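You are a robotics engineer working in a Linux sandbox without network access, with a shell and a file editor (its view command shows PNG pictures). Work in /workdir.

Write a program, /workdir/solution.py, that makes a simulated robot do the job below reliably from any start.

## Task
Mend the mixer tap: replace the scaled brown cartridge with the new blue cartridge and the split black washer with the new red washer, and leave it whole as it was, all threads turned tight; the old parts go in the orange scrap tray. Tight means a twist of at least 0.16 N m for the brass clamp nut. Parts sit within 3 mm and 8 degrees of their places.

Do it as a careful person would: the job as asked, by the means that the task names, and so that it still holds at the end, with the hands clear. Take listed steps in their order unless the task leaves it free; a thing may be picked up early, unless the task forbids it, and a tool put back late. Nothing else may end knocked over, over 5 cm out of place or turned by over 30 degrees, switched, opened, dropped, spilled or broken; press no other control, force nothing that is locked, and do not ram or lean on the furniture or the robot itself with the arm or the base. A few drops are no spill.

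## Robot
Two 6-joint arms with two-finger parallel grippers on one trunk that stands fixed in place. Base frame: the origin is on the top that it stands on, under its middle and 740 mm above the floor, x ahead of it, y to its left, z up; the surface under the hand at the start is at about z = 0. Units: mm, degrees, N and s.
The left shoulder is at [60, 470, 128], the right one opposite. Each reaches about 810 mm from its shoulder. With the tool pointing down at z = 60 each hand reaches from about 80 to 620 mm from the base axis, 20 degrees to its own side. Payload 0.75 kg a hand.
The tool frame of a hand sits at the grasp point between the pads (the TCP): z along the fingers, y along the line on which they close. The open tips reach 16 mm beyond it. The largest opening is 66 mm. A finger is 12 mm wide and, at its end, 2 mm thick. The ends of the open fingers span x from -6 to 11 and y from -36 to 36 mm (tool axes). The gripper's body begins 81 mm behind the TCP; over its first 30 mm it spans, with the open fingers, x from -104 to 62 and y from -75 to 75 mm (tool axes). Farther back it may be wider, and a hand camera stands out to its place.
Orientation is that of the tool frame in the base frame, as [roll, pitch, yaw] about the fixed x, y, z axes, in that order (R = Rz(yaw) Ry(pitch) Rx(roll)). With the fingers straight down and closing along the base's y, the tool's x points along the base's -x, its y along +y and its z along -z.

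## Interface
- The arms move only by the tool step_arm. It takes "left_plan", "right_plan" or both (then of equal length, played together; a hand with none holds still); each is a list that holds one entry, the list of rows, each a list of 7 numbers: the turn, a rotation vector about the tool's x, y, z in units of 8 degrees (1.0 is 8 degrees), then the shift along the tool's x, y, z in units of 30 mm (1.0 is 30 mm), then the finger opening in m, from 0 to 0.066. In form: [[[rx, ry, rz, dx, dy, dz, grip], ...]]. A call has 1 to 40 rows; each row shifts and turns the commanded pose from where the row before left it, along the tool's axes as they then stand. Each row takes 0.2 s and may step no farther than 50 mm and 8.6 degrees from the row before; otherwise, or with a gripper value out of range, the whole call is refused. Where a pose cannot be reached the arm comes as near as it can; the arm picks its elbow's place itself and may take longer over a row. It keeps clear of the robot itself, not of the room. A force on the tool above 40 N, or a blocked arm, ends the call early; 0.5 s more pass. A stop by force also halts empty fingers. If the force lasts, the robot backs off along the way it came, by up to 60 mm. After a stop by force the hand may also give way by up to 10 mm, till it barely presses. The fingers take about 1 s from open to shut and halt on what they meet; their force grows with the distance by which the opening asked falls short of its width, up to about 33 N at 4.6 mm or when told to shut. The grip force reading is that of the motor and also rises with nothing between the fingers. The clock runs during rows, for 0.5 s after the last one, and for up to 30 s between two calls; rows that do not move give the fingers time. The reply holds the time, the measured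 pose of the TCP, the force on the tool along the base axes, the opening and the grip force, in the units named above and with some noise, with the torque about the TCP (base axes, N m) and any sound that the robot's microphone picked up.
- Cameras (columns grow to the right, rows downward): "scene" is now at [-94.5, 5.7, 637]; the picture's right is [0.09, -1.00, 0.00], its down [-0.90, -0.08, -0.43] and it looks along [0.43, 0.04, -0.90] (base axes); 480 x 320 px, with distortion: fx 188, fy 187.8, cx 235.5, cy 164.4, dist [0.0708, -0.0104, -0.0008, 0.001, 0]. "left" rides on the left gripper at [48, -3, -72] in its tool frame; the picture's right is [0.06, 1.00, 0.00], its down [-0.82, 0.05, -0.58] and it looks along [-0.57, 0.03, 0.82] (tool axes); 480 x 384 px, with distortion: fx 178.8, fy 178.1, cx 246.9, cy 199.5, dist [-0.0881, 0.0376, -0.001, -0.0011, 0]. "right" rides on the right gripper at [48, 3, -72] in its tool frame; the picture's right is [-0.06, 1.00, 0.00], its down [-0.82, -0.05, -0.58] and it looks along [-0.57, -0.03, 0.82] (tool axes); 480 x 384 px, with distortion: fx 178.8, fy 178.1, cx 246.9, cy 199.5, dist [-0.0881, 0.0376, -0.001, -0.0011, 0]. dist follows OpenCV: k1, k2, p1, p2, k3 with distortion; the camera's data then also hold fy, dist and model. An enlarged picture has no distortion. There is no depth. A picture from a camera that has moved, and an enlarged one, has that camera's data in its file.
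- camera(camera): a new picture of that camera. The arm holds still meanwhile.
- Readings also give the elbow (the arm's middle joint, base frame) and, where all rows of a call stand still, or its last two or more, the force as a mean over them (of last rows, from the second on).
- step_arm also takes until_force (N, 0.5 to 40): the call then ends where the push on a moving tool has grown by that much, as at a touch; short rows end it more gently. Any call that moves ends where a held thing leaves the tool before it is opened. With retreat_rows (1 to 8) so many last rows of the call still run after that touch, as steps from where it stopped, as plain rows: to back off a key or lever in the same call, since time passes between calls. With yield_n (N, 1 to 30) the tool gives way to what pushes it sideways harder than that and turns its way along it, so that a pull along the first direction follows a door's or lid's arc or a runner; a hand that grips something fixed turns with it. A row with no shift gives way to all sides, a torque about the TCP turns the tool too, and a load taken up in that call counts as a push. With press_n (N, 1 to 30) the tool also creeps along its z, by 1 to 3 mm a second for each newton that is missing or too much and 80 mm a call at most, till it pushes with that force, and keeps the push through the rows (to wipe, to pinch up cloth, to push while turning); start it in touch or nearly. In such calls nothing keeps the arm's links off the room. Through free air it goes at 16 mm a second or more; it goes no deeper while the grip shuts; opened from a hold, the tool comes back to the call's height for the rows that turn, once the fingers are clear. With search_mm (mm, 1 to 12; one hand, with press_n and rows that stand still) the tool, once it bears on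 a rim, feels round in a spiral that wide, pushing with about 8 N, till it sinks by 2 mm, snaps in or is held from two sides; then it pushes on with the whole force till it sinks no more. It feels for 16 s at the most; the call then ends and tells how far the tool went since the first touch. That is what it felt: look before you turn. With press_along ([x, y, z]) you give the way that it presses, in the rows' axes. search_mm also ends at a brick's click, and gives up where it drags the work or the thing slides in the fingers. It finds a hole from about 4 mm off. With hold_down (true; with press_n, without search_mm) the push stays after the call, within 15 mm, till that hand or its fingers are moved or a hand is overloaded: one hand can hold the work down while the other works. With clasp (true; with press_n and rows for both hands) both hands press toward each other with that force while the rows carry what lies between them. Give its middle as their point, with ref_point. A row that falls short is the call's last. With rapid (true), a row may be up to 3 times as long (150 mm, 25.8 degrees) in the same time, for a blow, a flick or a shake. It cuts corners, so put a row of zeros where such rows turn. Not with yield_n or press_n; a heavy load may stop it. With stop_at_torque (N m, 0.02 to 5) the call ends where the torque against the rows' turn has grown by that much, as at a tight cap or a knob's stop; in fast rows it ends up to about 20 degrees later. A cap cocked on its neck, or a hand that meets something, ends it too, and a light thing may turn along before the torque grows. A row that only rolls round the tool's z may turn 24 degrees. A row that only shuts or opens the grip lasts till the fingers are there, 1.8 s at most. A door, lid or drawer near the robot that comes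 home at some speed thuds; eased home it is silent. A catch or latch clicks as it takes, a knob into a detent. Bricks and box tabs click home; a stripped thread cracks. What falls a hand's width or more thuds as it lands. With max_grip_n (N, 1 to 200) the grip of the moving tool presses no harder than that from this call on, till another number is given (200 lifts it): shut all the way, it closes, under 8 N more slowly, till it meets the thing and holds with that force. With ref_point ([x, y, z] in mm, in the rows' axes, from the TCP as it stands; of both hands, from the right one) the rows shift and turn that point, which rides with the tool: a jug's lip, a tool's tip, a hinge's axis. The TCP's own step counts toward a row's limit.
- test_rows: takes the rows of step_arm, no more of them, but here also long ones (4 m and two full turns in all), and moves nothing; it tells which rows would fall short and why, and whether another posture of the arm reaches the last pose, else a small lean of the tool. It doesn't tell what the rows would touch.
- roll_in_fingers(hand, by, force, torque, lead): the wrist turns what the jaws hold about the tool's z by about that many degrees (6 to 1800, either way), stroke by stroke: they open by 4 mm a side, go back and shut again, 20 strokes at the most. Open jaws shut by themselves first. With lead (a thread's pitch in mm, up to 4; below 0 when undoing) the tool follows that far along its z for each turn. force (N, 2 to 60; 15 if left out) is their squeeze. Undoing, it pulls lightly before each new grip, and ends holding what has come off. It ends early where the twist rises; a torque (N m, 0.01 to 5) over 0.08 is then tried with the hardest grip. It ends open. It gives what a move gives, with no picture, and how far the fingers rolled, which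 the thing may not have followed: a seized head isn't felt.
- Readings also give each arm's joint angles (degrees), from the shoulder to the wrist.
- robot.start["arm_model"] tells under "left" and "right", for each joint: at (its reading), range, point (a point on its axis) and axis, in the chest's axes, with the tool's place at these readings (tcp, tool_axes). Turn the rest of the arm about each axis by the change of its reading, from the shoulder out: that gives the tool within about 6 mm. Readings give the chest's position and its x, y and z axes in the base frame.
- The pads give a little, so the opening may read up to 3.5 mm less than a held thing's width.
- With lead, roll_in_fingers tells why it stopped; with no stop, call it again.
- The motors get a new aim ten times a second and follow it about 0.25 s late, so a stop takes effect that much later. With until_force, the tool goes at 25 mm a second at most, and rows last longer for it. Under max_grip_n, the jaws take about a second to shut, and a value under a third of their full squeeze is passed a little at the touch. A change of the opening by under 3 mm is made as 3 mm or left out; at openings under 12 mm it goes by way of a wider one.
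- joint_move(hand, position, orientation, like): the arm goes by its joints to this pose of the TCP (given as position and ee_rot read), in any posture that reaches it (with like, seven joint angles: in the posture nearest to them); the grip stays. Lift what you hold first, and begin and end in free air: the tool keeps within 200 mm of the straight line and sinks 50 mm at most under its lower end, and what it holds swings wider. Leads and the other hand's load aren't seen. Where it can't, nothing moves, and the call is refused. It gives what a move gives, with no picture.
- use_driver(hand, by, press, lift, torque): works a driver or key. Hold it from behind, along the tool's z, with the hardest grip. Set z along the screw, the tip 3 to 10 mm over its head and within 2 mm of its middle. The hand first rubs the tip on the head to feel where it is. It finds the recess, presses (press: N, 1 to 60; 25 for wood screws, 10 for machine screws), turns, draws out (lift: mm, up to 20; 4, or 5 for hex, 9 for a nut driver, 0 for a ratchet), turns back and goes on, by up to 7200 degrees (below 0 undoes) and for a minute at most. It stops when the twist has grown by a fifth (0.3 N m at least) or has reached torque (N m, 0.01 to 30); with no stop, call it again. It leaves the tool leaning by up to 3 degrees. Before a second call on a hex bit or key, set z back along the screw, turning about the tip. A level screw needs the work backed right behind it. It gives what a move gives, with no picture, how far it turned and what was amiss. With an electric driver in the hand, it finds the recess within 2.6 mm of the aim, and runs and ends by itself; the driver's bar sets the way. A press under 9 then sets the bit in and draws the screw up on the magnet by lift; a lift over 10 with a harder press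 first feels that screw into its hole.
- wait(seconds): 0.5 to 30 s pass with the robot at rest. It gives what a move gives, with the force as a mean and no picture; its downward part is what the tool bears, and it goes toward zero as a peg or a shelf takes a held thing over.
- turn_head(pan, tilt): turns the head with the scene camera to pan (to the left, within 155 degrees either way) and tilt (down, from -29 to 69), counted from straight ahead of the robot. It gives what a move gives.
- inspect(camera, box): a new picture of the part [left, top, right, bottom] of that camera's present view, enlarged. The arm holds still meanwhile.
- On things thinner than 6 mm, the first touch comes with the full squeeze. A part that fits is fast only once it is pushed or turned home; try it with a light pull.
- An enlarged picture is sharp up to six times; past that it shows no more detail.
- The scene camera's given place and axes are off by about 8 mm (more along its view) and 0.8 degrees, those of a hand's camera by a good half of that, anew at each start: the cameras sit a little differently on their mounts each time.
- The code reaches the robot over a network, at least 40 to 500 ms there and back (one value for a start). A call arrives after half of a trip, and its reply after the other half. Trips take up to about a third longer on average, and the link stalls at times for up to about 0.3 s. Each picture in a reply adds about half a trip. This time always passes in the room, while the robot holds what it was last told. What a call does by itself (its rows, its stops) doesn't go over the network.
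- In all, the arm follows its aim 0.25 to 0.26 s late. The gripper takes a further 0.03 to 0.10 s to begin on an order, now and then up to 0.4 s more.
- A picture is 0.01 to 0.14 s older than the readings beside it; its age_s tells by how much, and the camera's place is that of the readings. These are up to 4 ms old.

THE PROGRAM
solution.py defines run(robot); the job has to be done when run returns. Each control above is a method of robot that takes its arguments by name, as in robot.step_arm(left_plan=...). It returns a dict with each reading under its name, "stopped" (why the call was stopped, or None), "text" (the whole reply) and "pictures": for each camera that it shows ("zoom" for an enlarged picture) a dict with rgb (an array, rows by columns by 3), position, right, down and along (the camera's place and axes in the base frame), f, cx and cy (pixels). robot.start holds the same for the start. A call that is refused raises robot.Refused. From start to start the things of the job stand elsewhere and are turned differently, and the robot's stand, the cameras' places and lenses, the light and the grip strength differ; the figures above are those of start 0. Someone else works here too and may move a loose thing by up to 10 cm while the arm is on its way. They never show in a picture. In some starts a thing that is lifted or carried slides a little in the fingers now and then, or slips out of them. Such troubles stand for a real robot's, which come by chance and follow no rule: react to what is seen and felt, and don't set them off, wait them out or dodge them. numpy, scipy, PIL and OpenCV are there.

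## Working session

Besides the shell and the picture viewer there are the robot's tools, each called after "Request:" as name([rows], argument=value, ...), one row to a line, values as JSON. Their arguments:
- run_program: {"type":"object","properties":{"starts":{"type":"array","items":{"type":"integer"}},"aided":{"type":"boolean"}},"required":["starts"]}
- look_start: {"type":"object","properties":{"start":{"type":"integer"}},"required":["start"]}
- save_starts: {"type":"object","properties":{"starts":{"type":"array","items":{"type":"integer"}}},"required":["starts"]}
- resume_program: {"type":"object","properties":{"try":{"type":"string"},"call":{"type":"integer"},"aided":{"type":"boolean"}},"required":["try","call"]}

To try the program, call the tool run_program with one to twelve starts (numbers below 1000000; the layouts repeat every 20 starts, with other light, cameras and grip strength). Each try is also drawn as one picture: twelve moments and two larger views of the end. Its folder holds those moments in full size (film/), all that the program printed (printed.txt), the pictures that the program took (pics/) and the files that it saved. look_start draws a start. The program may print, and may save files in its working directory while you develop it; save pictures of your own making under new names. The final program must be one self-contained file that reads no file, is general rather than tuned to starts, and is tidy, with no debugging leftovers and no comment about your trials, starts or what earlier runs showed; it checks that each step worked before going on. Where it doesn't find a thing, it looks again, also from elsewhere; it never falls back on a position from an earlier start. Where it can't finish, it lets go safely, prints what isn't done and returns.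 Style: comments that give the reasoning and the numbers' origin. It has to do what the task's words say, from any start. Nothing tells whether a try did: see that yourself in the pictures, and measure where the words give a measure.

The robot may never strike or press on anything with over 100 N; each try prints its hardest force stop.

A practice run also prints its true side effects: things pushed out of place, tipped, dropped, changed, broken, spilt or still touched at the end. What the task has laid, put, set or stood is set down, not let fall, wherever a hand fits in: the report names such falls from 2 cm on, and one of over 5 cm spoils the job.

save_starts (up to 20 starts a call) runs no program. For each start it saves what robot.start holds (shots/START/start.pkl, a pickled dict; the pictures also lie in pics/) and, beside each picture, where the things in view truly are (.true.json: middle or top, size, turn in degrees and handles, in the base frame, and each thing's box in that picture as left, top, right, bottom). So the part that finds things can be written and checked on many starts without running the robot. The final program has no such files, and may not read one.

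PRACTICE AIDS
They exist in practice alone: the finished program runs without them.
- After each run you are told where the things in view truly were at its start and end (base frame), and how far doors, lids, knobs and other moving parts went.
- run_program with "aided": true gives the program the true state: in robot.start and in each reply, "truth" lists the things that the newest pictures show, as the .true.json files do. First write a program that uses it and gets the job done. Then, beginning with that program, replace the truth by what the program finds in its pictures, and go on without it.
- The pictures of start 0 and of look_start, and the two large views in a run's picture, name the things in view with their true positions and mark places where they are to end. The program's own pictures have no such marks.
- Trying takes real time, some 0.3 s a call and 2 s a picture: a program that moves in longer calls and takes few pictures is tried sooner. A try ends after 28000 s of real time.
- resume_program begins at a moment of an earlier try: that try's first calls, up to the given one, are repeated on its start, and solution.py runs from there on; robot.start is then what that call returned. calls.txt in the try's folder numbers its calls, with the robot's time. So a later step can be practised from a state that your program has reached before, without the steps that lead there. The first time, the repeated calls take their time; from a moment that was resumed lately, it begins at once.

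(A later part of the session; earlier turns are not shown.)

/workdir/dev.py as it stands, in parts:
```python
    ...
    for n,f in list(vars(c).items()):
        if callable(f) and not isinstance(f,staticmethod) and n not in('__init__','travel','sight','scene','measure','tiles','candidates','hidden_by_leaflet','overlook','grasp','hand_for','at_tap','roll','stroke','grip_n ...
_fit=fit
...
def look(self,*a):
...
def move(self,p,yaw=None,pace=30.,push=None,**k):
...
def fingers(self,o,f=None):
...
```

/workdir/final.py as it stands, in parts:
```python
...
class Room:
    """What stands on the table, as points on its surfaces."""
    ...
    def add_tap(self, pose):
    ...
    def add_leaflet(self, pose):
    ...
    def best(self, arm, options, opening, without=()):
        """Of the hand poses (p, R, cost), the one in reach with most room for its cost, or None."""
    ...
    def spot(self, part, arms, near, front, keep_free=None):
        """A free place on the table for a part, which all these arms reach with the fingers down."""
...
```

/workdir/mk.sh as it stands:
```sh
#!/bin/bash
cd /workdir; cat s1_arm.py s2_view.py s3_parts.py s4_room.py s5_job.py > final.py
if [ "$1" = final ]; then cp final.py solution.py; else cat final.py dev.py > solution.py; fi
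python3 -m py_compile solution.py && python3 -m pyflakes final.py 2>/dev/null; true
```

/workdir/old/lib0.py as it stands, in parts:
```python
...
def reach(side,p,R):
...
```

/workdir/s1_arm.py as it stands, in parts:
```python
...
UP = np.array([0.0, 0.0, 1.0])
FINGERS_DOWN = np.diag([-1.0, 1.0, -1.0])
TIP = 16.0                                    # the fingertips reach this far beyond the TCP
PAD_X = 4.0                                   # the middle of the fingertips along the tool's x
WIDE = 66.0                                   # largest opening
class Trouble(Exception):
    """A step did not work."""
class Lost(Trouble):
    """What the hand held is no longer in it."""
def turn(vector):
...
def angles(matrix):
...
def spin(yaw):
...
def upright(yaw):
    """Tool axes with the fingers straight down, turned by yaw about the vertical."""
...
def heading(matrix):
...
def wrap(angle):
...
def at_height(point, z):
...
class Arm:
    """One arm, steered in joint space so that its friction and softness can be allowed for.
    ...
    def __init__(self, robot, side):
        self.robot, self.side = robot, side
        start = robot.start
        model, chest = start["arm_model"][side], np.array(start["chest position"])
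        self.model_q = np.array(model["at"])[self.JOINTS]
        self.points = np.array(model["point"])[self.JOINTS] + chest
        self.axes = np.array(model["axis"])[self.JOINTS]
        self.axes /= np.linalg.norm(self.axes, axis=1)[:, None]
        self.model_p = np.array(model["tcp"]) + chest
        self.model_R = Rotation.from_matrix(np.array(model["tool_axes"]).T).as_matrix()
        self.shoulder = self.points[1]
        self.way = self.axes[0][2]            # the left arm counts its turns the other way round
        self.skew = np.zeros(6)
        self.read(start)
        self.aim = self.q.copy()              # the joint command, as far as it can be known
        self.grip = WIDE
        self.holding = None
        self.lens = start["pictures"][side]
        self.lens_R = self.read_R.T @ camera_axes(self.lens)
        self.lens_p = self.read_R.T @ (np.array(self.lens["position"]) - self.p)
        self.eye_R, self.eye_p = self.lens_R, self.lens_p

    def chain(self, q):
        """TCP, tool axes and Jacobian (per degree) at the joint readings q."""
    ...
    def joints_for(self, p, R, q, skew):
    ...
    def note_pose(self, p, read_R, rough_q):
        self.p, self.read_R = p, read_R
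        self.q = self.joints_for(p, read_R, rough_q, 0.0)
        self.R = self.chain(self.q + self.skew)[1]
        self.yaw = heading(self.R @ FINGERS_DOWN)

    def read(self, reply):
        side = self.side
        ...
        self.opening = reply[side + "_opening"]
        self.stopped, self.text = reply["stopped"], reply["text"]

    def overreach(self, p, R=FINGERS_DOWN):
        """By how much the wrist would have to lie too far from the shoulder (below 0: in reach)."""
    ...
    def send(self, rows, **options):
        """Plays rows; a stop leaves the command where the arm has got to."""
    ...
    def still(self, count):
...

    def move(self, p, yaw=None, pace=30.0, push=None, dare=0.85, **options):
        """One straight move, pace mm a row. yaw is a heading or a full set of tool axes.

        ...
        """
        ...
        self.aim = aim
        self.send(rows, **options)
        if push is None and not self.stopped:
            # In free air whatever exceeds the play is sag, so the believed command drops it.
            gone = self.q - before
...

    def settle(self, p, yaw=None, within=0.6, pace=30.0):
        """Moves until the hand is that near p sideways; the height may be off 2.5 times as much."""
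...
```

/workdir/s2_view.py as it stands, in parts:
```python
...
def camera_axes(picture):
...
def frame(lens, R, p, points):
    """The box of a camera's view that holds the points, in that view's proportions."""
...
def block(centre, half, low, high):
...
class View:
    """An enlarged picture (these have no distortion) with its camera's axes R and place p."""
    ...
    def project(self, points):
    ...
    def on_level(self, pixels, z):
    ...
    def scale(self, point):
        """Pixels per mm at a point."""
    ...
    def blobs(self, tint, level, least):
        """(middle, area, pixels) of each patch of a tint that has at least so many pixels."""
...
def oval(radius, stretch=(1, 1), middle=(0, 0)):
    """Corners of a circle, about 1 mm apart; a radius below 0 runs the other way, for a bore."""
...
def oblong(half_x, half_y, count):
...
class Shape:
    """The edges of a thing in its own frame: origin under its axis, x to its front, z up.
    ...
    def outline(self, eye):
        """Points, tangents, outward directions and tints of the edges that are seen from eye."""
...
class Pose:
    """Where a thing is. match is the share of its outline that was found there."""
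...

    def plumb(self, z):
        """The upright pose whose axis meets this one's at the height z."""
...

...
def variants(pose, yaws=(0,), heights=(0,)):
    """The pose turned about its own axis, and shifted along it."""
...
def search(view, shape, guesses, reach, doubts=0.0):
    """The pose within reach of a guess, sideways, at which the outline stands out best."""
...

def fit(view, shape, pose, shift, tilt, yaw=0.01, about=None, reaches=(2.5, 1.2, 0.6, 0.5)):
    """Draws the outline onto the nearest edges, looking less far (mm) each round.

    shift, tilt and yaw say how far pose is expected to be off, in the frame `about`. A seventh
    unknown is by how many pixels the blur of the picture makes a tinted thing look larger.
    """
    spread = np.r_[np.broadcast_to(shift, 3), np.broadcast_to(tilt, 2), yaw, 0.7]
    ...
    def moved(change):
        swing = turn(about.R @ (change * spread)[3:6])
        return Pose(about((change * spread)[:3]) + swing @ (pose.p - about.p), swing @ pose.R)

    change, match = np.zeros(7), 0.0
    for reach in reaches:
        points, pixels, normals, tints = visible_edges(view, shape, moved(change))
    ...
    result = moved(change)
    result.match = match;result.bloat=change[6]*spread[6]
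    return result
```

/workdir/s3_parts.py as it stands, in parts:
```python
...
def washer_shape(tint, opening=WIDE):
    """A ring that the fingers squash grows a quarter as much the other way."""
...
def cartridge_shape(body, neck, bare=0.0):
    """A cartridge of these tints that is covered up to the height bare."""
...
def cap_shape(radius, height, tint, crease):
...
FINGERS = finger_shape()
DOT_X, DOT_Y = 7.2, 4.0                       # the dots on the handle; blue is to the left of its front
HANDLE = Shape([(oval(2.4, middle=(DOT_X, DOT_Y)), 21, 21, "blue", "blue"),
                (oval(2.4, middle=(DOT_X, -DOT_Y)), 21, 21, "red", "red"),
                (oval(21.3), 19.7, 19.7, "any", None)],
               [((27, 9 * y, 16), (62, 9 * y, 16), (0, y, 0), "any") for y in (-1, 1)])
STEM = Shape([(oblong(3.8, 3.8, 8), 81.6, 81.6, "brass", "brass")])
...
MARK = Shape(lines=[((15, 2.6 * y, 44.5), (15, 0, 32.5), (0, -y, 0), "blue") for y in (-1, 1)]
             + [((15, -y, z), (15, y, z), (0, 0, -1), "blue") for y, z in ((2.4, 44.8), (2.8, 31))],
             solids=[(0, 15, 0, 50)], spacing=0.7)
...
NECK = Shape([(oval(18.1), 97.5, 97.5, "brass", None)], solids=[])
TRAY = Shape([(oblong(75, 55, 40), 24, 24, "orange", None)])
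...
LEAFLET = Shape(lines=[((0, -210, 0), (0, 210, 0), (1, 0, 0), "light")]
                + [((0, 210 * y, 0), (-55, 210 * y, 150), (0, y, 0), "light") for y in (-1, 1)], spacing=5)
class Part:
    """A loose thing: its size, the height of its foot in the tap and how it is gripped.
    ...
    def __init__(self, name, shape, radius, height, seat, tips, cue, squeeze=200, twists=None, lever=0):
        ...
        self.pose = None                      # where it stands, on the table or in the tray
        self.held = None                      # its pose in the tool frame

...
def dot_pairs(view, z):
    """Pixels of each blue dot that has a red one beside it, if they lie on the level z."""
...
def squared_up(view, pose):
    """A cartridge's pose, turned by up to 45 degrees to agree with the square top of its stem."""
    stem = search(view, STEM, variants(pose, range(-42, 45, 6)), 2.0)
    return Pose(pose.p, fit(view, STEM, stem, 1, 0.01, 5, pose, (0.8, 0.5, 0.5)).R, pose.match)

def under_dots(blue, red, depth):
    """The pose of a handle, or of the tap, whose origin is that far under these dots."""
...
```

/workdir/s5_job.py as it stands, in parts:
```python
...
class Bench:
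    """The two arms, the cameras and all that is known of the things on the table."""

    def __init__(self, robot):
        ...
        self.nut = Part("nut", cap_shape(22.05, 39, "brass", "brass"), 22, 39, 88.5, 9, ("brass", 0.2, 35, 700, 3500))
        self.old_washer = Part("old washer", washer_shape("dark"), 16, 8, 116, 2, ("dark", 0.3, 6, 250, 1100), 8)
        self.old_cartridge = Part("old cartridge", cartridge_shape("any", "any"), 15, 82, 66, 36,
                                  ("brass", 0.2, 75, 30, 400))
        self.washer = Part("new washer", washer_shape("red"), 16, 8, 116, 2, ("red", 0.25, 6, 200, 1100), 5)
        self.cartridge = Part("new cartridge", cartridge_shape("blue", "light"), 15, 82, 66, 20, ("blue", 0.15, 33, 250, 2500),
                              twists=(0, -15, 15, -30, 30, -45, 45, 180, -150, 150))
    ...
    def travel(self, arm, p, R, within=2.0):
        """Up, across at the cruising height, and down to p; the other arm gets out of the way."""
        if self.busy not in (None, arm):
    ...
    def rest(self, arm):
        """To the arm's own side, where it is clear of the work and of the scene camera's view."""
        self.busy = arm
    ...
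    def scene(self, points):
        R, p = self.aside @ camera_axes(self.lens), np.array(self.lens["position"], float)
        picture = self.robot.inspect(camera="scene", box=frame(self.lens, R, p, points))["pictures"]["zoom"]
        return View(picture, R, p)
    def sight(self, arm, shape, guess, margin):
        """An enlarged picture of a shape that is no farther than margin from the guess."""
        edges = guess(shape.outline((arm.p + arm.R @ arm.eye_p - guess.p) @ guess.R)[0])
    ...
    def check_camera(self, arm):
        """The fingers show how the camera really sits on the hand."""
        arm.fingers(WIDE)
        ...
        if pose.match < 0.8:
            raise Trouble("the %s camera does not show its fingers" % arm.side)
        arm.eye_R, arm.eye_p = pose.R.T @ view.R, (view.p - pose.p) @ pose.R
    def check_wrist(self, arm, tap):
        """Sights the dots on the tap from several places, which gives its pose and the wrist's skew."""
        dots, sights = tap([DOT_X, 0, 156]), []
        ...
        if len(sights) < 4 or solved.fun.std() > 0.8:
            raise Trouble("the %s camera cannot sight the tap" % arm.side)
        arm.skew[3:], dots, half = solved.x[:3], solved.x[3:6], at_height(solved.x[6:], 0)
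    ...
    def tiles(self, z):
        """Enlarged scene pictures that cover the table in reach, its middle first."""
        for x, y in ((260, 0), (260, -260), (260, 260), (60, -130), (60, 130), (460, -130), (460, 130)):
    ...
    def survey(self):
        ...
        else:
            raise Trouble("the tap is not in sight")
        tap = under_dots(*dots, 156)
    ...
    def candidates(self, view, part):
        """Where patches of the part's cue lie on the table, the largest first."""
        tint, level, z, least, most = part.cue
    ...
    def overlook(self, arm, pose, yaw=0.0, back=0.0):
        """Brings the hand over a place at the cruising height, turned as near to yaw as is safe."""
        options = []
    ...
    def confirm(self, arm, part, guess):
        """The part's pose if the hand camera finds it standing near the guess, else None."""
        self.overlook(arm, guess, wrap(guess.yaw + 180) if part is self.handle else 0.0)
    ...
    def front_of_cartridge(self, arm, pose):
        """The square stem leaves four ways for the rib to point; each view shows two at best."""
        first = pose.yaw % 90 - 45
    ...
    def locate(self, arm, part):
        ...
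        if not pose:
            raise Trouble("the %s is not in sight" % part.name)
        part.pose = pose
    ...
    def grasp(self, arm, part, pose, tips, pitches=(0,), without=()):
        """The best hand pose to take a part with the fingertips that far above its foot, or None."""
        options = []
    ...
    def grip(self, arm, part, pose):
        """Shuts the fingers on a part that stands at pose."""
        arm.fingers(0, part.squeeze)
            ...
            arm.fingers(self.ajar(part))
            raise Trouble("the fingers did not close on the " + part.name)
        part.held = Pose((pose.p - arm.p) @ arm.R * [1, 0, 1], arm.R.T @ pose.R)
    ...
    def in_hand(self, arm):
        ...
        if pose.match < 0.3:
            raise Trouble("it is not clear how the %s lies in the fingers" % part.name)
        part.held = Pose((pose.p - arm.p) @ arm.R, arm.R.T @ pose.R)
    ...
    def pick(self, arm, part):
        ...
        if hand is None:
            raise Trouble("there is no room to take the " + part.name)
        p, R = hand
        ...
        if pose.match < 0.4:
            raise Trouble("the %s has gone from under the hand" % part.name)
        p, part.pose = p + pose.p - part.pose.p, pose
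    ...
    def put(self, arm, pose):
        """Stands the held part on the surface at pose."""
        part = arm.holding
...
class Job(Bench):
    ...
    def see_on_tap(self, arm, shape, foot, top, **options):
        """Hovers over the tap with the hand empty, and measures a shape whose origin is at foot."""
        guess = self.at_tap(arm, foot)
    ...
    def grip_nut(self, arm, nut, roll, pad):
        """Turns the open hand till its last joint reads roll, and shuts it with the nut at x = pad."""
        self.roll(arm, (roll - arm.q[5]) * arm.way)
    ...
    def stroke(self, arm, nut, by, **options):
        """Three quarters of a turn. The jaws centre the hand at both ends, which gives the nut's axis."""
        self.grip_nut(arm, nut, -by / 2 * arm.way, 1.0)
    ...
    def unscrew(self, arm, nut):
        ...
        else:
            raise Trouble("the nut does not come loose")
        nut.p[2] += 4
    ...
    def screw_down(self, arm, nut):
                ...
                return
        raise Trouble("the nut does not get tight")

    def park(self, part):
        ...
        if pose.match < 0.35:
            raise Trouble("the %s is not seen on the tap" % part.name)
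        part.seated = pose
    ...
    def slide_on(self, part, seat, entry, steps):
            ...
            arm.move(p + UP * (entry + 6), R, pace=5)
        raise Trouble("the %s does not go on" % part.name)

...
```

```bash
cd /workdir && mkdir -p old/v029 && cp s?_*.py dev.py old/v029/ && python3 - <<'E'
import re
def sub(f,a,b,n=1):
    s=open(f).read();assert s.count(a)>=1,(f,a);open(f,'w').write(s.replace(a,b) if n==0 else s.replace(a,b,n))
# arm
sub('s1_arm.py','''        self.skew = np.zeros(6)
        self.read(start)''','''        self.skew = np.zeros(6)
        self.snaps = 0                        # how often a push fit was heard to snap home
        self.read(start)''')
sub('s1_arm.py','''        self.stopped, self.text = reply["stopped"], reply["text"]
''','''        self.stopped = reply["stopped"]
        self.snaps += any("snap" in line for line in reply["text"].splitlines() if "heard" in line)
''')
sub('s1_arm.py','''        self.p, self.read_R = p, read_R
        self.q = self.joints_for(p, read_R, rough_q, 0.0)
        self.R = self.chain(self.q + self.skew)[1]
''','''        self.p, self.read_R = p, read_R
        self.q = self.joints_for(p, read_R, rough_q, 0.0)
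        self.R = self.chain(self.q + self.skew)[1]
        self.pose = Pose(p, self.R)
''')
sub('s1_arm.py','''            self.holding = None
            raise Lost("it left the fingers")''','''            part, self.holding = self.holding, None
            part.pose, part.sure = Pose(at_height(self.p, 0)), False
            raise Lost("the %s slipped out of the fingers" % part.name)''')
sub('s1_arm.py','''    def move(self, p, yaw=None, pace=30.0, push=None, dare=0.85, **options):''','''    def move(self, p, yaw=None, pace=30.0, push=None, dare=0.85):''')
sub('s1_arm.py','''        self.send(rows, **options)
        if push is None and not self.stopped:
            # In free''','''        self.send(rows)
        if push is None:
            if self.stopped:
                raise Trouble("the %s arm was stopped on its way" % self.side)
            # In free''')
# view
sub('s2_view.py','''    def plumb(self, z):''','''    def __matmul__(self, inner):
        return Pose(self(inner.p), self.R @ inner.R, inner.match)

    def sees(self, other):
        """The other pose in this one's frame."""
        return Pose((other.p - self.p) @ self.R, self.R.T @ other.R, other.match)

    def raised(self, z):
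        return Pose(self.p + UP * z, self.R, self.match)

    def swung(self, vector, point):
        """Turned by a rotation vector about a point."""
        return Pose(point + turn(vector) @ (self.p - point), turn(vector) @ self.R)

    def plumb(self, z):''')
sub('s2_view.py','''def fit(view, shape, pose, shift, tilt, yaw=0.01, about=None, reaches=(2.5, 1.2, 0.6, 0.5)):
    """Draws the outline onto the nearest edges, looking less far (mm) each round.

    shift, tilt and yaw say how far pose is expected to be off, in the frame `about`. A seventh
    unknown is by how many pixels the blur of the picture makes a tinted thing look larger.
    """''','''def fit(view, shape, pose, shift, tilt, yaw=0.01, about=None, start=None, reaches=(2.5, 1.2, 0.6, 0.5)):
    """Draws the outline from start (or pose) onto the nearest edges, looking less far each round.

    shift, tilt and yaw say how far pose is expected to be off, in the frame `about`. A seventh
    unknown is by how many pixels the blur of the picture makes a tinted thing look larger.
    """''')
sub('s2_view.py','''        swing = turn(about.R @ (change * spread)[3:6])
        return Pose(about((change * spread)[:3]) + swing @ (pose.p - about.p), swing @ pose.R)

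    change, match = np.zeros(7), 0.0
''','''        swung = pose.swung(about.R @ (change * spread)[3:6], about.p)
        return Pose(swung.p + about.R @ (change * spread)[:3], swung.R)

    change, match = np.zeros(7), 0.0
    if start is not None:
        change[3:6] = angles(start.R @ pose.R.T) @ about.R / spread[3:6]
        change[:3] = (start.p - moved(change).p) @ about.R / spread[:3]
''')
sub('s2_view.py','result.match = match;result.bloat=change[6]*spread[6]','result.match = match')
# parts
sub('s3_parts.py','''DOT_X, DOT_Y = 7.2, 4.0                       # the dots on the handle; blue is to the left of its front
HANDLE = Shape([(oval(2.4, middle=(DOT_X, DOT_Y)), 21, 21, "blue", "blue"),
                (oval(2.4, middle=(DOT_X, -DOT_Y)), 21, 21, "red", "red"),
                (oval(21.3), 19.7, 19.7, "any", None)],
               [((27, 9 * y, 16), (62, 9 * y, 16), (0, y, 0), "any") for y in (-1, 1)])''','''# The chrome handle has no sure edges but those of its two dots; blue is to the left of its front.
DOT_X, DOT_Y = 7.4, 4.0
HANDLE = Shape([(oval(2.42, middle=(DOT_X, DOT_Y)), 21, 21, "blue", "blue"),
                (oval(2.42, middle=(DOT_X, -DOT_Y)), 21, 21, "red", "red")])''')
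sub('s3_parts.py','fit(view, STEM, stem, 1, 0.01, 5, pose, (0.8, 0.5, 0.5))','fit(view, STEM, stem, 1, 0.01, 5, pose, reaches=(0.8, 0.5, 0.5))')
sub('s3_parts.py','''        self.held = None                      # its pose in the tool frame''','''        self.sure = True                      # False once it has fallen
        self.held = None                      # its pose in the tool frame
        self.on_tap = False''')
E
cat > s5_bench.py <<'E'
# ---------------------------------------------------------------------------------------------
# Finding, picking and placing
# ---------------------------------------------------------------------------------------------

CRUISE = 205.0                                # at this height of the TCP a held part clears the tap
ALL_ROUND = range(-180, 180, 15)


class Bench:
    """The two arms, the cameras and all that is known of the things on the table."""

    def __init__(self, robot):
        self.robot = robot
        self.arms = [Arm(robot, "right"), Arm(robot, "left")]
        self.handle = Part("handle", HANDLE, 22, 21, 135, 3, ("blue", 0.08, 21, 8, 50),
                           twists=(0, -25, 25, 180), lever=83)
        self.shroud = Part("shroud", cap_shape(25.5, 44.5, "any", None), 25.5, 44.5, 86, 12,
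                           ("dark", 0.2, 44, 120, 600))
        self.nut = Part("nut", cap_shape(22.05, 39, "brass", "brass"), 22, 39, 88.5, 9, ("brass", 0.2, 35, 700, 3500))
        self.old_washer = Part("old washer", washer_shape("dark"), 16, 8, 116, 3, ("dark", 0.3, 6, 250, 1100), 8)
        self.old_cartridge = Part("old cartridge", cartridge_shape("any", "any"), 15, 82, 66, 36,
                                  ("brass", 0.2, 75, 30, 400))
        self.washer = Part("new washer", washer_shape("red"), 16, 8, 116, 2, ("red", 0.25, 6, 200, 1100), 5)
        self.cartridge = Part("new cartridge", cartridge_shape("blue", "light"), 15, 82, 66, 20, ("blue", 0.15, 33, 250, 2500),
                              twists=(0, -15, 15, -30, 30, -45, 45, 180, -150, 150))
        self.tray = Part("tray", TRAY, 0.1, 25, 0, 0, ("orange", 0.35, 24, 9000, 26000))
        self.tray.cloud = np.concatenate([oblong(75, 55, 14) + UP * z for z in (12, 25)])
        for part in (self.handle, self.shroud, self.nut, self.old_washer, self.old_cartridge):
            part.on_tap = True
        self.room = Room([self.handle, self.shroud, self.nut, self.old_washer, self.old_cartridge,
                          self.washer, self.cartridge, self.tray])
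        self.busy = None                      # the arm that is out over the table
        self.tap = {}                         # the tap's pose as each arm reads it
        self.lens, self.aside = None, np.eye(3)

    # -- moving about --

    def travel(self, arm, p, R, within=2.0):
        """Up, across at the cruising height, and down to p; the other arm gets out of the way."""
        if self.busy not in (None, arm):
            self.rest(self.busy)
        self.busy = arm
        if np.hypot(*(p - arm.p)[:2]) > 20 or np.abs(angles(R @ arm.R.T)).max() > 20:
            z = max(CRUISE, min(p[2], arm.p[2]))
            if arm.p[2] < z - 8:
                arm.move(at_height(arm.p, z))
            # The hand's body needs 160 mm from the post to turn.
            for place, axes in ((arm.p, arm.R), (p, R)):
                distance = np.hypot(place[0], place[1])
                if distance < 150:
                    arm.move(at_height(place * 160 / distance, z), axes)
            arm.move(at_height(p, max(z, p[2])), R)
        if arm.p[2] > p[2] + 40:              # a long move may end 8 mm off
            arm.settle(at_height(p, arm.p[2]), R, 4)
            arm.move(p + UP * 10, R)
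        arm.settle(p, R, within)

    def rest(self, arm):
        """To the arm's own side, where it is clear of the work and of the scene camera's view."""
        self.travel(arm, np.array([190.0, np.sign(arm.shoulder[1]) * 340, 250]), upright(0), 6)
        self.busy = None

    # -- looking --

    def scene(self, points):
        R, p = self.aside @ camera_axes(self.lens), np.array(self.lens["position"], float)
        picture = self.robot.inspect(camera="scene", box=frame(self.lens, R, p, points))["pictures"]["zoom"]
        return View(picture, R, p)

    def sight(self, arm, shape, guess, margin):
        """An enlarged picture of a shape that is no farther than margin from the guess."""
        edges = guess(shape.outline((arm.pose(arm.eye_p) - guess.p) @ guess.R)[0])
        return arm.look(np.concatenate([edges + step for step in block((0, 0), margin + 3, -3, 3)]))

    def measure(self, arm, shape, guess, reach, shift, tilt=0.4, yaw=0.01, heights=(0,)):
        self.view = self.sight(arm, shape, guess, reach)
        found = search(self.view, shape, variants(guess, heights=heights), reach)
        return fit(self.view, shape, found, shift, tilt, yaw)

    def check_camera(self, arm):
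        """The fingers show how the camera really sits on the hand."""
        arm.fingers(WIDE)
        view = arm.look(arm.pose([[x, y, z] for x in (-8, 8) for y in (-44, 44) for z in (-10, 22)]))
        view.hand = None
        pose = fit(view, FINGERS, search(view, FINGERS, variants(arm.pose, heights=range(-9, 10, 3)), 11), 4, 0.45, 0.45)
        if pose.match < 0.8:
            raise Trouble("the %s camera does not show its fingers" % arm.side)
        arm.eye_R, arm.eye_p = pose.R.T @ view.R, (view.p - pose.p) @ pose.R

    def check_wrist(self, arm, tap):
        """Sights the dots on the tap from several places, which gives its pose and the wrist's skew."""
        dots, sights = tap([DOT_X, 0, 156]), []
        home = at_height(arm.shoulder - dots, 0)
        near = max(0.0, np.linalg.norm(home) - 525)          # the reach at the cruising height
        home /= np.linalg.norm(home)
        for back, aside, z in ((40, 0, 270), (5, 40, 205), (5, -40, 205), (0, 0, 190), (60, 0, 205), (20, 0, 240)):
            if len(sights) == 4:
                break
            p = at_height(dots + home * (near + back) + np.cross(UP, home) * aside, z)
            # The camera looks between the fingers, so it has to be on the side away from the dots.
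            away = p - dots + home * 15
            self.travel(arm, p, upright(np.degrees(np.arctan2(-away[1], -away[0]))), 4)
            view = arm.look(block(dots, 22 if sights else 45, 146, 166))
            pairs = dot_pairs(view, 156)
            if len(pairs) == 1:
                sights.append((arm.p, arm.q, np.c_[(pairs[0] - view.centre) / view.f, [1, 1]]))
                dots = view.on_level(pairs[0], 156).mean(0)

        def misses(x):
            result = [x[:3] * 0.03]           # a skew of 3 degrees weighs as a miss of 0.1 mm
            for p, q, rays in sights:
                R = arm.chain(q + np.r_[0, 0, 0, x[:3]])[1]
                local = ((x[3:6] + np.outer([1, -1], [x[6], x[7], 0]) - p) @ R - arm.eye_p) @ arm.eye_R
                result.append((local - rays * local[:, 2:])[:, :2].ravel())
            return np.concatenate(result)

        solved = least_squares(misses, np.r_[0, 0, 0, dots, tap.R[:2, 1] * DOT_Y])
        if len(sights) < 4 or solved.fun.std() > 0.8:
            raise Trouble("the %s camera cannot sight the tap" % arm.side)
        arm.skew[3:], dots, half = solved.x[:3], solved.x[3:6], at_height(solved.x[6:], 0)
        arm.note_pose(arm.p, arm.read_R, arm.q)
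        self.tap[arm] = under_dots(dots + half, dots - half, 156)
        return solved.fun.std()

    def tiles(self, z):
        """Enlarged scene pictures that cover the table in reach, its middle first."""
        for x, y in ((260, 0), (260, -260), (260, 260), (60, -130), (60, 130), (460, -130), (460, 130)):
            yield self.scene([[x + a, y + b, z] for a in (-125, 125) for b in (-160, 160)])

    def survey(self):
        for arm in self.arms:
            self.rest(arm)
        self.robot.turn_head(pan=0, tilt=60)
        self.lens = self.robot.camera(camera="scene")["pictures"]["scene"]
        for view in self.tiles(156):
            pairs = dot_pairs(view, 156)
            if pairs:                         # the leaflet shows such dots too, but stands farther off
                dots = min((view.on_level(pair, 156) for pair in pairs), key=lambda pair: pair[0][0])
                break
        else:
            raise Trouble("the tap is not in sight")
        tap = under_dots(*dots, 156)
        self.room.add_tap(tap)
        # The right arm does the fitting, unless the tap is near the end of its reach only.
        right, left = (arm.overreach(tap([0, 0, 160])) for arm in self.arms)
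        self.main, self.helper = self.arms[::-1] if right > max(left + 35, -10) else self.arms
        for arm in (self.helper, self.main):
            self.check_camera(arm)
            self.check_wrist(arm, tap)
        self.rest(self.main)
        tap = self.tap[self.main]
        self.room.add_tap(tap)
        # The scene camera sits a little askew; the dots, whose place is now known, show by how much.
        self.aside = Rotation.align_vectors([tap([DOT_X, 0, 156]) - view.p], [dots.mean(0) - view.p])[0].as_matrix() @ self.aside
        view = self.scene([[x, y, 0] for x in (20, 620) for y in (-420, 420)])
        pose = search(view, LEAFLET, variants(Pose(tap([-170, 0, 0]), tap.R), range(-32, 33, 4)), 260)
        if pose.match > 0.5:
            self.room.add_leaflet(search(view, LEAFLET, variants(pose, range(-3, 4)), 25))
        for thing in (self.tray, self.washer, self.cartridge):
            thing.pose = next(iter(self.candidates(view, thing)), None)

    def candidates(self, view, part):
        """Where patches of the part's cue lie on the table, the largest first."""
        tint, level, z, least, most = part.cue
        found = []
        for middle, count, pixels in view.blobs(tint, level, 8):
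            p = view.on_level(middle, z)[0]
            area = count / view.scale(p) ** 2
            if not (least < area < most and 0 < p[0] < 600 and abs(p[1]) < 520):
                continue
            pose = Pose(at_height(p, 0), match=area)
            if part is self.tray:
                centre, (a, b), yaw = cv2.minAreaRect(np.float32(view.on_level(pixels, z)[:, :2]))
                pose = Pose(at_height(centre, 0), spin(yaw + 90 * (b > a)), area)
            elif self.tray.pose and (np.abs((p - self.tray.pose.p) @ self.tray.pose.R)[:2] < (85, 65)).all():
                continue
            # What is drawn on the leaflet seems to lie under it.
            if "leaflet" not in self.room.fixed or self.hidden_by_leaflet(view, p) is False:
                found.append(pose)
        return sorted(found, key=lambda pose: -pose.match)

    def hidden_by_leaflet(self, view, p):
        sheet = self.room.fixed["leaflet"]
        return bool(np.linalg.norm(view.project(sheet) - view.project(p), axis=1).min() < 10 * view.scale(p))

    def overlook(self, arm, pose, yaw=0.0, back=0.0):
        """Brings the hand over a place at the cruising height, turned as near to yaw as is safe."""
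        options = []
        for twist in ALL_ROUND:
            R = upright(yaw + twist)
            p = at_height(pose.p + R[:, 0] * back, CRUISE)
            options.append((p, arm.in_reach(p, R), abs(twist) / 6))
        self.travel(arm, *(self.room.best(arm, options, arm.grip) or min(options, key=lambda o: o[2])[:2]), 5)

    def confirm(self, arm, part, guess):
        """The part's pose if the hand camera finds it standing near the guess, else None."""
        self.overlook(arm, guess, wrap(guess.yaw + 180) if part is self.handle else 0.0)
        if part is self.handle:
            view = arm.look(block(guess.p, 45, 0, 25))
            pairs = dot_pairs(view, guess.p[2] + 21)
            if not pairs:
                return None
            guess = under_dots(*view.on_level(pairs[0], guess.p[2] + 21), 21)
        pose = self.measure(arm, part.shape, guess, 3 if part is self.handle else 22, (5, 5, 4),
                            yaw=8 if part in (self.handle, self.tray) else 0.01)
        if pose.match < 0.4:
            return None
        return self.front_of_cartridge(arm, squared_up(self.view, pose)) if part is self.cartridge else pose

    def front_of_cartridge(self, arm, pose):
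        """The square stem leaves four ways for the rib to point; each view shows two at best."""
        first = pose.yaw % 90 - 45
        for twist in (0, 180, 45, -135, -45, 135):
            self.overlook(arm, pose, wrap(first + twist), 45)
            pose = self.measure(arm, self.cartridge.shape, pose, 9, (3, 3, 2))
            if pose.match < 0.4:
                return None
            pose = squared_up(self.view, pose)
            mark = search(self.view, MARK, variants(pose, range(0, 360, 90)), 1.0)
            if mark.match > 0.55:
                return Pose(pose.p, mark.R)
        return None

    def leads(self, arm, part):
        """Places where a part may be: where it last was, round about there, then all over the table."""
        if part.pose:
            last = part.pose
            yield last
            for yaw in (0, 180):
                self.overlook(arm, last, yaw, 50)
                yield from self.candidates(arm.look(block(last.p, 130, 0, 40)), part)[:2]
        self.rest(self.busy or arm)
        for view in self.tiles(0):
            yield from self.candidates(view, part)[:2]

    def locate(self, arm, part):
        """Finds a part where it was last seen or, if it has moved, wherever it is now."""
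        for guess in self.leads(arm, part):
            pose = self.confirm(arm, part, guess)
            if pose:
                part.pose, part.sure = pose, True
                return
        raise Trouble("the %s is not in sight" % part.name)

    # -- handling --

    def grasp(self, arm, part, pose, tips, pitches=(0,), without=()):
        """The best hand pose to take a part with the fingertips that far above its foot, or None."""
        options = []
        for twist in part.twists or ALL_ROUND:
            yaw = twist + (pose.yaw + 180 if part.twists else 0)
            for pitch in pitches:
                R = upright(yaw) @ turn([0, pitch, 0])
                tip = pose.p + UP * (tips + 5 * abs(np.sin(np.radians(pitch))))
                options.append((tip - R @ [PAD_X, 0, TIP], R, abs(pitch) * 0.8 + abs(twist) / (15 if part.twists else 45)))
        return self.room.best(arm, options, self.ajar(part), [part, *without])

    @staticmethod
    def ajar(part):
        return min(WIDE, 2 * part.radius + 18)

    def grip(self, arm, part, pose):
        """Shuts the fingers on a part that stands at pose."""
        arm.fingers(0, part.squeeze)
        if not part.least_width < arm.opening < 2 * part.radius + 2.5:
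            arm.fingers(self.ajar(part))
            raise Trouble("the fingers did not close on the " + part.name)
        part.held = arm.pose.sees(pose)
        part.held.p[1] = 0                    # the jaws have centred it
        arm.holding = part

    def let_go(self, arm):
        part, arm.holding = arm.holding, None
        arm.fingers(self.ajar(part))

    def in_hand(self, arm, standing=False):
        """Sees how the held part lies in the fingers, and gives its pose.

        While it still stands its tilt is known. Later it can slide, and swing about the fingertips.
        """
        part = arm.holding
        shape, yaw = part.shape, 2 if part.twists else 0.01
        if part.squeeze < 200:
            shape = washer_shape(part.cue[0], arm.opening if part is self.washer else WIDE)
            part.held.R = Rotation.align_vectors([part.held.R[:, 2]], [-UP])[0].as_matrix() @ FINGERS_DOWN
        view = self.sight(arm, shape, arm.pose @ part.held, 4 if standing else 9)
        guess, tips = arm.pose @ part.held, arm.pose @ Pose([PAD_X, 0, TIP - 2])
        if standing:
            pose = fit(view, shape, guess, 2, 0.3, yaw, start=search(view, shape, variants(guess, heights=(-3, 0, 3)), 3))
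        else:
            changes = np.array([(swing, slide) for swing in range(-33, 34, 3) for slide in (-3, 0, 3, 6, 9)])
            guesses = [guess.swung(arm.R[:, 1] * swing, tips.p).raised(-slide) for swing, slide in changes]
            start = search(view, shape, guesses, 2, np.abs(changes) @ [0.002, 0.005])
            pose = fit(view, shape, guess, (0.7, 0.5, 2), (1.5, 5), yaw, tips, start)
        if pose.match < 0.3:
            raise Trouble("it is not clear how the %s lies in the fingers" % part.name)
        part.held = arm.pose.sees(pose)
        return pose

    def hand_for(self, arm, pose, keyed, without=()):
        """The best hand pose that brings the held part to pose."""
        part, options = arm.holding, []
        for twist in (0,) if keyed else ALL_ROUND:
            R = spin(twist) @ pose.R @ part.held.R.T
            options.append((pose.p - R @ part.held.p, R, abs(heading(R @ FINGERS_DOWN)) / 45))
        hand = self.room.best(arm, options, self.ajar(part), [part, *without])
        if hand is None:
            raise Trouble("the hand cannot bring the %s to its place" % part.name)
        return hand

    def pick(self, arm, part):
        """Takes a part that has just been located off the table."""
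        hand = self.grasp(arm, part, part.pose, part.tips, range(-24, 25, 8))
        if hand is None:
            raise Trouble("there is no room to take the " + part.name)
        p, R = hand
        self.travel(arm, p + UP * min(part.height - part.tips + 18, 50), R)
        pose = self.measure(arm, part.shape, part.pose, 9, (3, 3, 3), yaw=3 if part.twists else 0.01)
        if pose.match < 0.4:
            raise Trouble("the %s has gone from under the hand" % part.name)
        pose = pose.plumb(0.7 * part.height)
        p, part.pose = p + pose.p - part.pose.p, pose
        arm.fingers(self.ajar(part))
        arm.settle(p + UP * 5, R, 1.5)
        arm.settle(p, R, 0.8)
        self.grip(arm, part, pose)
        part.pose = None
        self.in_hand(arm, True)
        arm.move(arm.p + UP * 30, pace=10)

    def put(self, arm, pose):
        """Stands the held part on the surface at pose."""
        part = arm.holding
        for height in (CRUISE, 0):            # it may have shifted on the way, so look at the end of that
            self.in_hand(arm)
            p, R = self.hand_for(arm, pose, part is self.handle)
            self.travel(arm, at_height(p, max(height, p[2] + 12)), R, 5 if height else 2)
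        # Down in steps of 2 mm (8 N where the arm is stiffest), till the hand no longer follows.
        for height in range(6, -13, -2):
            before = arm.p[2]
            arm.move(p + UP * height, R, pace=4, push=0)
            if arm.force[2] > 12 or (before - arm.p[2] < 0.8 and arm.p[2] > p[2] + height + 1.5):
                break
        pose = arm.pose @ part.held
        arm.move(arm.p + UP * 0.7, R, pace=4)  # so that the opening fingers drag nothing along
        part.pose = Pose(pose.p, spin(pose.yaw))
        self.let_go(arm)
        arm.move(arm.p + UP * (part.height - part.tips + 15), pace=15)


E
cat > s6_job.py <<'E'
# ---------------------------------------------------------------------------------------------
# The job
# ---------------------------------------------------------------------------------------------

class Job(Bench):

    def at_tap(self, arm, z):
        return self.tap[arm].raised(z)

    def see_on_tap(self, arm, shape, foot, top, **options):
        """Hovers over the tap with the hand empty, and measures a shape whose origin is at foot."""
        guess = self.at_tap(arm, foot)
        arm.fingers(WIDE)
        self.travel(arm, self.at_tap(arm, max(top + TIP + 8, 150)).p, upright(guess.yaw + 180), 1.5)
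        return self.measure(arm, shape, guess, 4, **{"shift": (2, 2, 2), **options})

    def pull_off(self, arm, part, pose):
        p, R = self.grasp(arm, part, pose, part.tips, range(-8, 9, 4), ["tap"])
        arm.fingers(self.ajar(part))
        self.travel(arm, p, R, 0.8)
        if part is self.nut:
            self.unscrew(arm, Pose(pose.p, pose.R))
        else:
            self.grip(arm, part, pose)
        self.in_hand(arm, True)
        clear = (102 if part is self.old_cartridge else 152) - part.seat
        p, R = at_height(arm.p, p[2]), arm.R
        arm.move(p + UP * (clear + 4), R, pace=5)
        arm.settle(p + UP * (clear + 6), R, 2)
        part.on_tap = False

    def roll(self, arm, by, **options):
        count = int(abs(by) / 22) + 1
        arm.aim[5] += by * arm.way
        arm.send([[0.0, 0.0, by / count / 8, 0.0, 0.0, 0.0, arm.grip / 1000]] * count + arm.still(1), **options)

    def grip_nut(self, arm, nut, roll, pad):
        """Turns the open hand till its last joint reads roll, and shuts it with the nut at x = pad."""
        self.roll(arm, (roll - arm.q[5]) * arm.way)
        R = arm.in_reach(nut([0, 0, self.nut.tips + TIP]), upright(arm.yaw))
        arm.settle(nut([0, 0, self.nut.tips]) - R @ [pad, 0, TIP], R, 1.0)
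        self.grip(arm, self.nut, nut)

    def stroke(self, arm, nut, by, **options):
        """Three quarters of a turn. The jaws centre the hand at both ends, which gives the nut's axis."""
        self.grip_nut(arm, nut, -by / 2 * arm.way, 1.0)
        first = arm.pose
        if by > 0:
            arm.move(arm.p, arm.R, push=3)
        self.roll(arm, by, **options)
        if not arm.stopped:
            felt = first([(arm.p - first.p) @ first.R[:, 0], 0, TIP])
            nut.p[:2] += np.clip(felt - nut.p, -2, 2)[:2]

    def unscrew(self, arm, nut):
        for count in range(12):
            self.stroke(arm, nut, -270)
            if count >= 4:                    # the thread has about 3.3 turns
                low = arm.p
                arm.move(low + UP * 10, pace=4, push=0)
                if arm.p[2] > low[2] + 6:
                    arm.move(low + UP * 2, pace=4, push=0)
                    self.let_go(arm)
                    break
            self.let_go(arm)
        else:
            raise Trouble("the nut does not come loose")
        nut.p[2] += 4
        arm.settle(nut([0, 0, self.nut.tips + TIP]), nut.yaw + 180, 2)
        self.grip_nut(arm, nut, arm.q[5], PAD_X)

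    def screw_down(self, arm, nut):
        for _ in range(10):
            self.stroke(arm, nut, 270, stop_at_torque=0.2)
            snug = arm.stopped or arm.twist > 0.15
            self.let_go(arm)
            if not snug:
                continue
            # Jaws that slide far round a tight nut run off it: the rest goes in small steps, well centred.
            self.grip_nut(arm, nut, 0, PAD_X)
            twists = []
            while len(twists) < 14 and not (twists[-2:] and min(twists[-2:]) > 0.42):
                self.roll(arm, 3)
                twists.append(arm.twist)
            self.let_go(arm)
            if min(twists[-3:]) > 0.27 or min(twists[-2:]) > 0.42:
                return
        raise Trouble("the nut does not get tight")

    def stand_by(self, arm, arms):
        """Puts the held part on a free place of the table that these arms reach."""
        tap = self.tap[arm]
        try:
            relay = self.room.spot(self.cartridge, self.arms, tap.p, tap.R) if len(arms) == 1 else None
        except Trouble:
            relay = None
        self.put(arm, self.room.spot(arm.holding, arms, tap.p, tap.R, relay))

    def park(self, part):
        arm = self.main
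        if part.on_tap:
            pose = self.see_on_tap(arm, part.shape, part.seat, max(148, part.seat + part.height),
                                   yaw=2 if part.twists else 0.01, heights=(-3, 0, 3))
            if pose.match < 0.35:
                raise Trouble("the %s is not seen on the tap" % part.name)
            part.seated = pose.plumb(part.height)
            if part is self.nut:
                self.tap[arm] = Pose(part.seated.p - UP * part.seat, self.tap[arm].R)
            self.pull_off(arm, part, part.seated)
            self.stand_by(arm, [arm])
        elif not part.sure:
            self.locate(arm, part)

    def scrap(self, part, end):
        def reaches(arm):
            return arm.overreach(self.at_tap(arm, 150).p) < 0 and arm.overreach(self.tray.pose.p + UP * 60) < -30
        if self.tray.pose is None:
            self.locate(self.arms[1], self.tray)
        arm = next(filter(reaches, (self.main, self.helper)), self.main)
        if part.on_tap:
            pose = self.see_on_tap(arm, cartridge_shape("any", "any", 58), 66, 148, shift=(2, 2, 1), yaw=2)
            self.pull_off(arm, part, pose.plumb(70).raised(part.seat - 66))
            if not reaches(arm):
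                self.stand_by(arm, self.arms)
        if not arm.holding:
            arm = min(self.arms, key=lambda arm: arm.overreach(self.tray.pose.p))
            self.fetch(arm, part)
        self.locate(arm, self.tray)
        self.put(arm, Pose(self.tray.pose([end * 30, 0, 4])))

    def fetch(self, arm, part):
        """Takes a part off the table; the other arm brings it nearer if need be."""
        def in_reach():
            return part.pose is None or self.grasp(arm, part, part.pose, part.tips, range(-16, 17, 8))
        if in_reach():
            arm.fingers(WIDE)
            self.locate(arm, part)
        if not in_reach():
            other = self.arms[arm is self.arms[0]]
            other.fingers(WIDE)
            self.locate(other, part)
            self.pick(other, part)
            self.stand_by(other, self.arms)
            arm.fingers(WIDE)
            self.locate(arm, part)
        self.pick(arm, part)

    def slide_on(self, part, seat, entry, steps):
        """Lines the held part up above entry, lowers it by steps and looks whether it went on straight.

        entry and the steps (height, push) count from the seat. It gives the hand's pose for the seat.
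        """
        arm = self.main
        keyed = bool(part.twists)
        self.in_hand(arm)
        p, R = self.hand_for(arm, seat, keyed, ["tap"])
        if np.linalg.norm(p + UP * entry - arm.p) > 10:
            self.travel(arm, p + UP * (entry + 8), R)
            self.in_hand(arm)
        for nudge in ((0, 0), (0, 0), (1.2, 0), (-1.2, 0), (0, 1.2), (0, -1.2)):
            p, R = self.hand_for(arm, Pose(seat([*nudge, 0]), seat.R), keyed, ["tap"])
            arm.settle(p + UP * (entry + 3), R, 0.5)
            for height, push in steps:
                for _ in range(2):            # friction alone may hold the hand up by 4 mm
                    arm.move(p + UP * height, R, pace=4, push=push)
                    if arm.p[2] < p[2] + height + 2.5:
                        break
                else:
                    break
            pose = self.in_hand(arm)
            if pose.tilt < 5 and pose.p[2] < seat.p[2] + steps[-1][0] + 3:
                return at_height(p, arm.p[2] + seat.p[2] - pose.p[2]), R
            arm.move(p + UP * (entry + 6), R, pace=5)
            self.in_hand(arm)
        raise Trouble("the %s does not go on" % part.name)

    def press(self, p, R, pushes):
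        """Pushes harder and harder, till a snap is heard."""
        arm = self.main
        for push in pushes:
            if not arm.snaps:
                arm.move(p, R, pace=4, push=push)

    def press_top(self, pose, top, opening, pushes):
        """Presses on a part from above with the bare fingertips."""
        arm = self.main
        R = upright(pose.yaw + 180)
        p = pose.p + UP * top - R @ [PAD_X, 0, TIP]
        self.travel(arm, p + UP * 6, R, 0.8)
        arm.fingers(opening)
        self.press(p, R, pushes)
        arm.move(p + UP * 10, R, pace=5)

    def rise(self):
        self.let_go(self.main)
        self.main.move(at_height(self.main.p, self.at_tap(self.main, 180).p[2]), pace=15)

    def fit_cartridge(self):
        arm, part = self.main, self.cartridge
        neck = self.see_on_tap(arm, NECK, 0, 98).plumb(97)
        seat = Pose(neck.p + UP * part.seat, self.tap[arm].R)
        self.fetch(arm, part)
        p, R = self.slide_on(part, seat, 33, ((29, 2), (24, 5), (18, 6)))
        self.let_go(arm)
        # The fingers take it again higher up, or they would meet the neck.
        arm.settle(p + UP * 36, R, 1)
        self.grip(arm, part, seat.raised(18))
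        arm.move(p + UP * 27, R, pace=4, push=6)
        self.press(p + UP * 18, R, (6, 10, 15))
        self.rise()
        self.stem = self.see_on_tap(arm, cartridge_shape("blue", "light", 33), 66, 148, yaw=3).plumb(66)
        if self.stem.match < 0.4 or abs(self.stem.p[2] - seat.p[2]) > 3:
            raise Trouble("the new cartridge is not home")

    def fit_washer(self):
        arm, part = self.main, self.washer
        seat = self.stem.raised(50)
        self.fetch(arm, part)
        self.slide_on(part, seat, 32, ((19, 0),))
        arm.fingers(0, 200)                   # round the stem it can't fold any more
        p, R = self.slide_on(part, seat, 16, ((13, 1), (8, 1)))
        self.press(p + UP, R, (2, 5))
        self.rise()
        pose = self.see_on_tap(arm, part.shape, 116, 148, tilt=4)
        if pose.match < 0.4 or pose.tilt > 6 or abs(pose.p[2] - seat.p[2]) > 3:
            raise Trouble("the new washer is not home")

    def fit_nut(self):
        arm, part = self.main, self.nut
        self.fetch(arm, part)
        p, R = self.slide_on(part, part.seated, 60, ((44, 0), (33, 0), (24, 0), (15, 0), (9, 1), (5, 3)))
        self.press(p + UP * 5, R, (5,))
        self.let_go(arm)
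        self.screw_down(arm, part.seated.raised(3))
        arm.move(self.at_tap(arm, 180).p, pace=15)
        pose = self.see_on_tap(arm, part.shape, part.seat, 148)
        if pose.match < 0.4 or abs(pose.p[2] - part.seated.p[2]) > 2:
            raise Trouble("the nut is not home")

    def fit_shroud(self):
        arm, part = self.main, self.shroud
        self.fetch(arm, part)
        arm.snaps = 0
        p, R = self.slide_on(part, part.seated, 62, ((46, 0), (37, 1), (25, 1), (13, 1), (4, 2)))
        self.press(p, R, (6, 12, 18, 24))
        self.rise()
        if not arm.snaps:
            self.press_top(part.seated, part.height, 34, (10, 20, 28, 34))
        self.see_on_tap(arm, part.shape, part.seat, 148)
        if not arm.snaps:
            raise Trouble("the shroud does not snap home")

    def fit_handle(self):
        arm, part = self.main, self.handle
        stem = self.see_on_tap(arm, cartridge_shape("blue", "light", 58), 66, 148, shift=(2, 2, 1), yaw=3).plumb(82)
        seat = stem.raised(part.seat - 66)
        self.fetch(arm, part)
        arm.snaps = 0
        p, R = self.slide_on(part, seat, 13, ((10, 2), (5, 3)))
        self.press(p, R, (4, 10, 16, 22))
        self.rise()
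        if not arm.snaps:
            self.press_top(seat, part.height, 12, (10, 20, 28, 34))
        self.see_on_tap(arm, part.shape, part.seat, 156, yaw=3)
        if not arm.snaps:
            raise Trouble("the handle does not snap home")

    def recover(self):
        for arm in self.arms:
            if arm.holding:
                self.stand_by(arm, [arm])
            elif arm is self.busy:
                arm.fingers(WIDE)
                arm.move(at_height(arm.p, max(arm.p[2], CRUISE)))

    def attempt(self, step, *arguments):
        for count in range(3):
            try:
                if count:
                    self.recover()
                return step(*arguments)
            except Trouble as trouble:
                last = trouble
                if "home" in str(trouble):
                    break
        raise last

    def run(self):
        self.attempt(self.survey)
        for part in (self.handle, self.shroud, self.nut):
            self.attempt(self.park, part)
        self.attempt(self.scrap, self.old_washer, 1)
        self.attempt(self.scrap, self.old_cartridge, -1)
        for step in (self.fit_cartridge, self.fit_washer, self.fit_nut, self.fit_shroud, self.fit_handle):
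            self.attempt(step)
        self.rest(self.main)


def run(robot):
    Job(robot).run()
E
rm s5_job.py; sed -i 's/s5_job.py/s5_bench.py s6_job.py/' mk.sh; sed -i "s/'attempt','on_table'/'attempt','leads','on_table'/" dev.py; ./mk.sh
```

```text
(no output)
```

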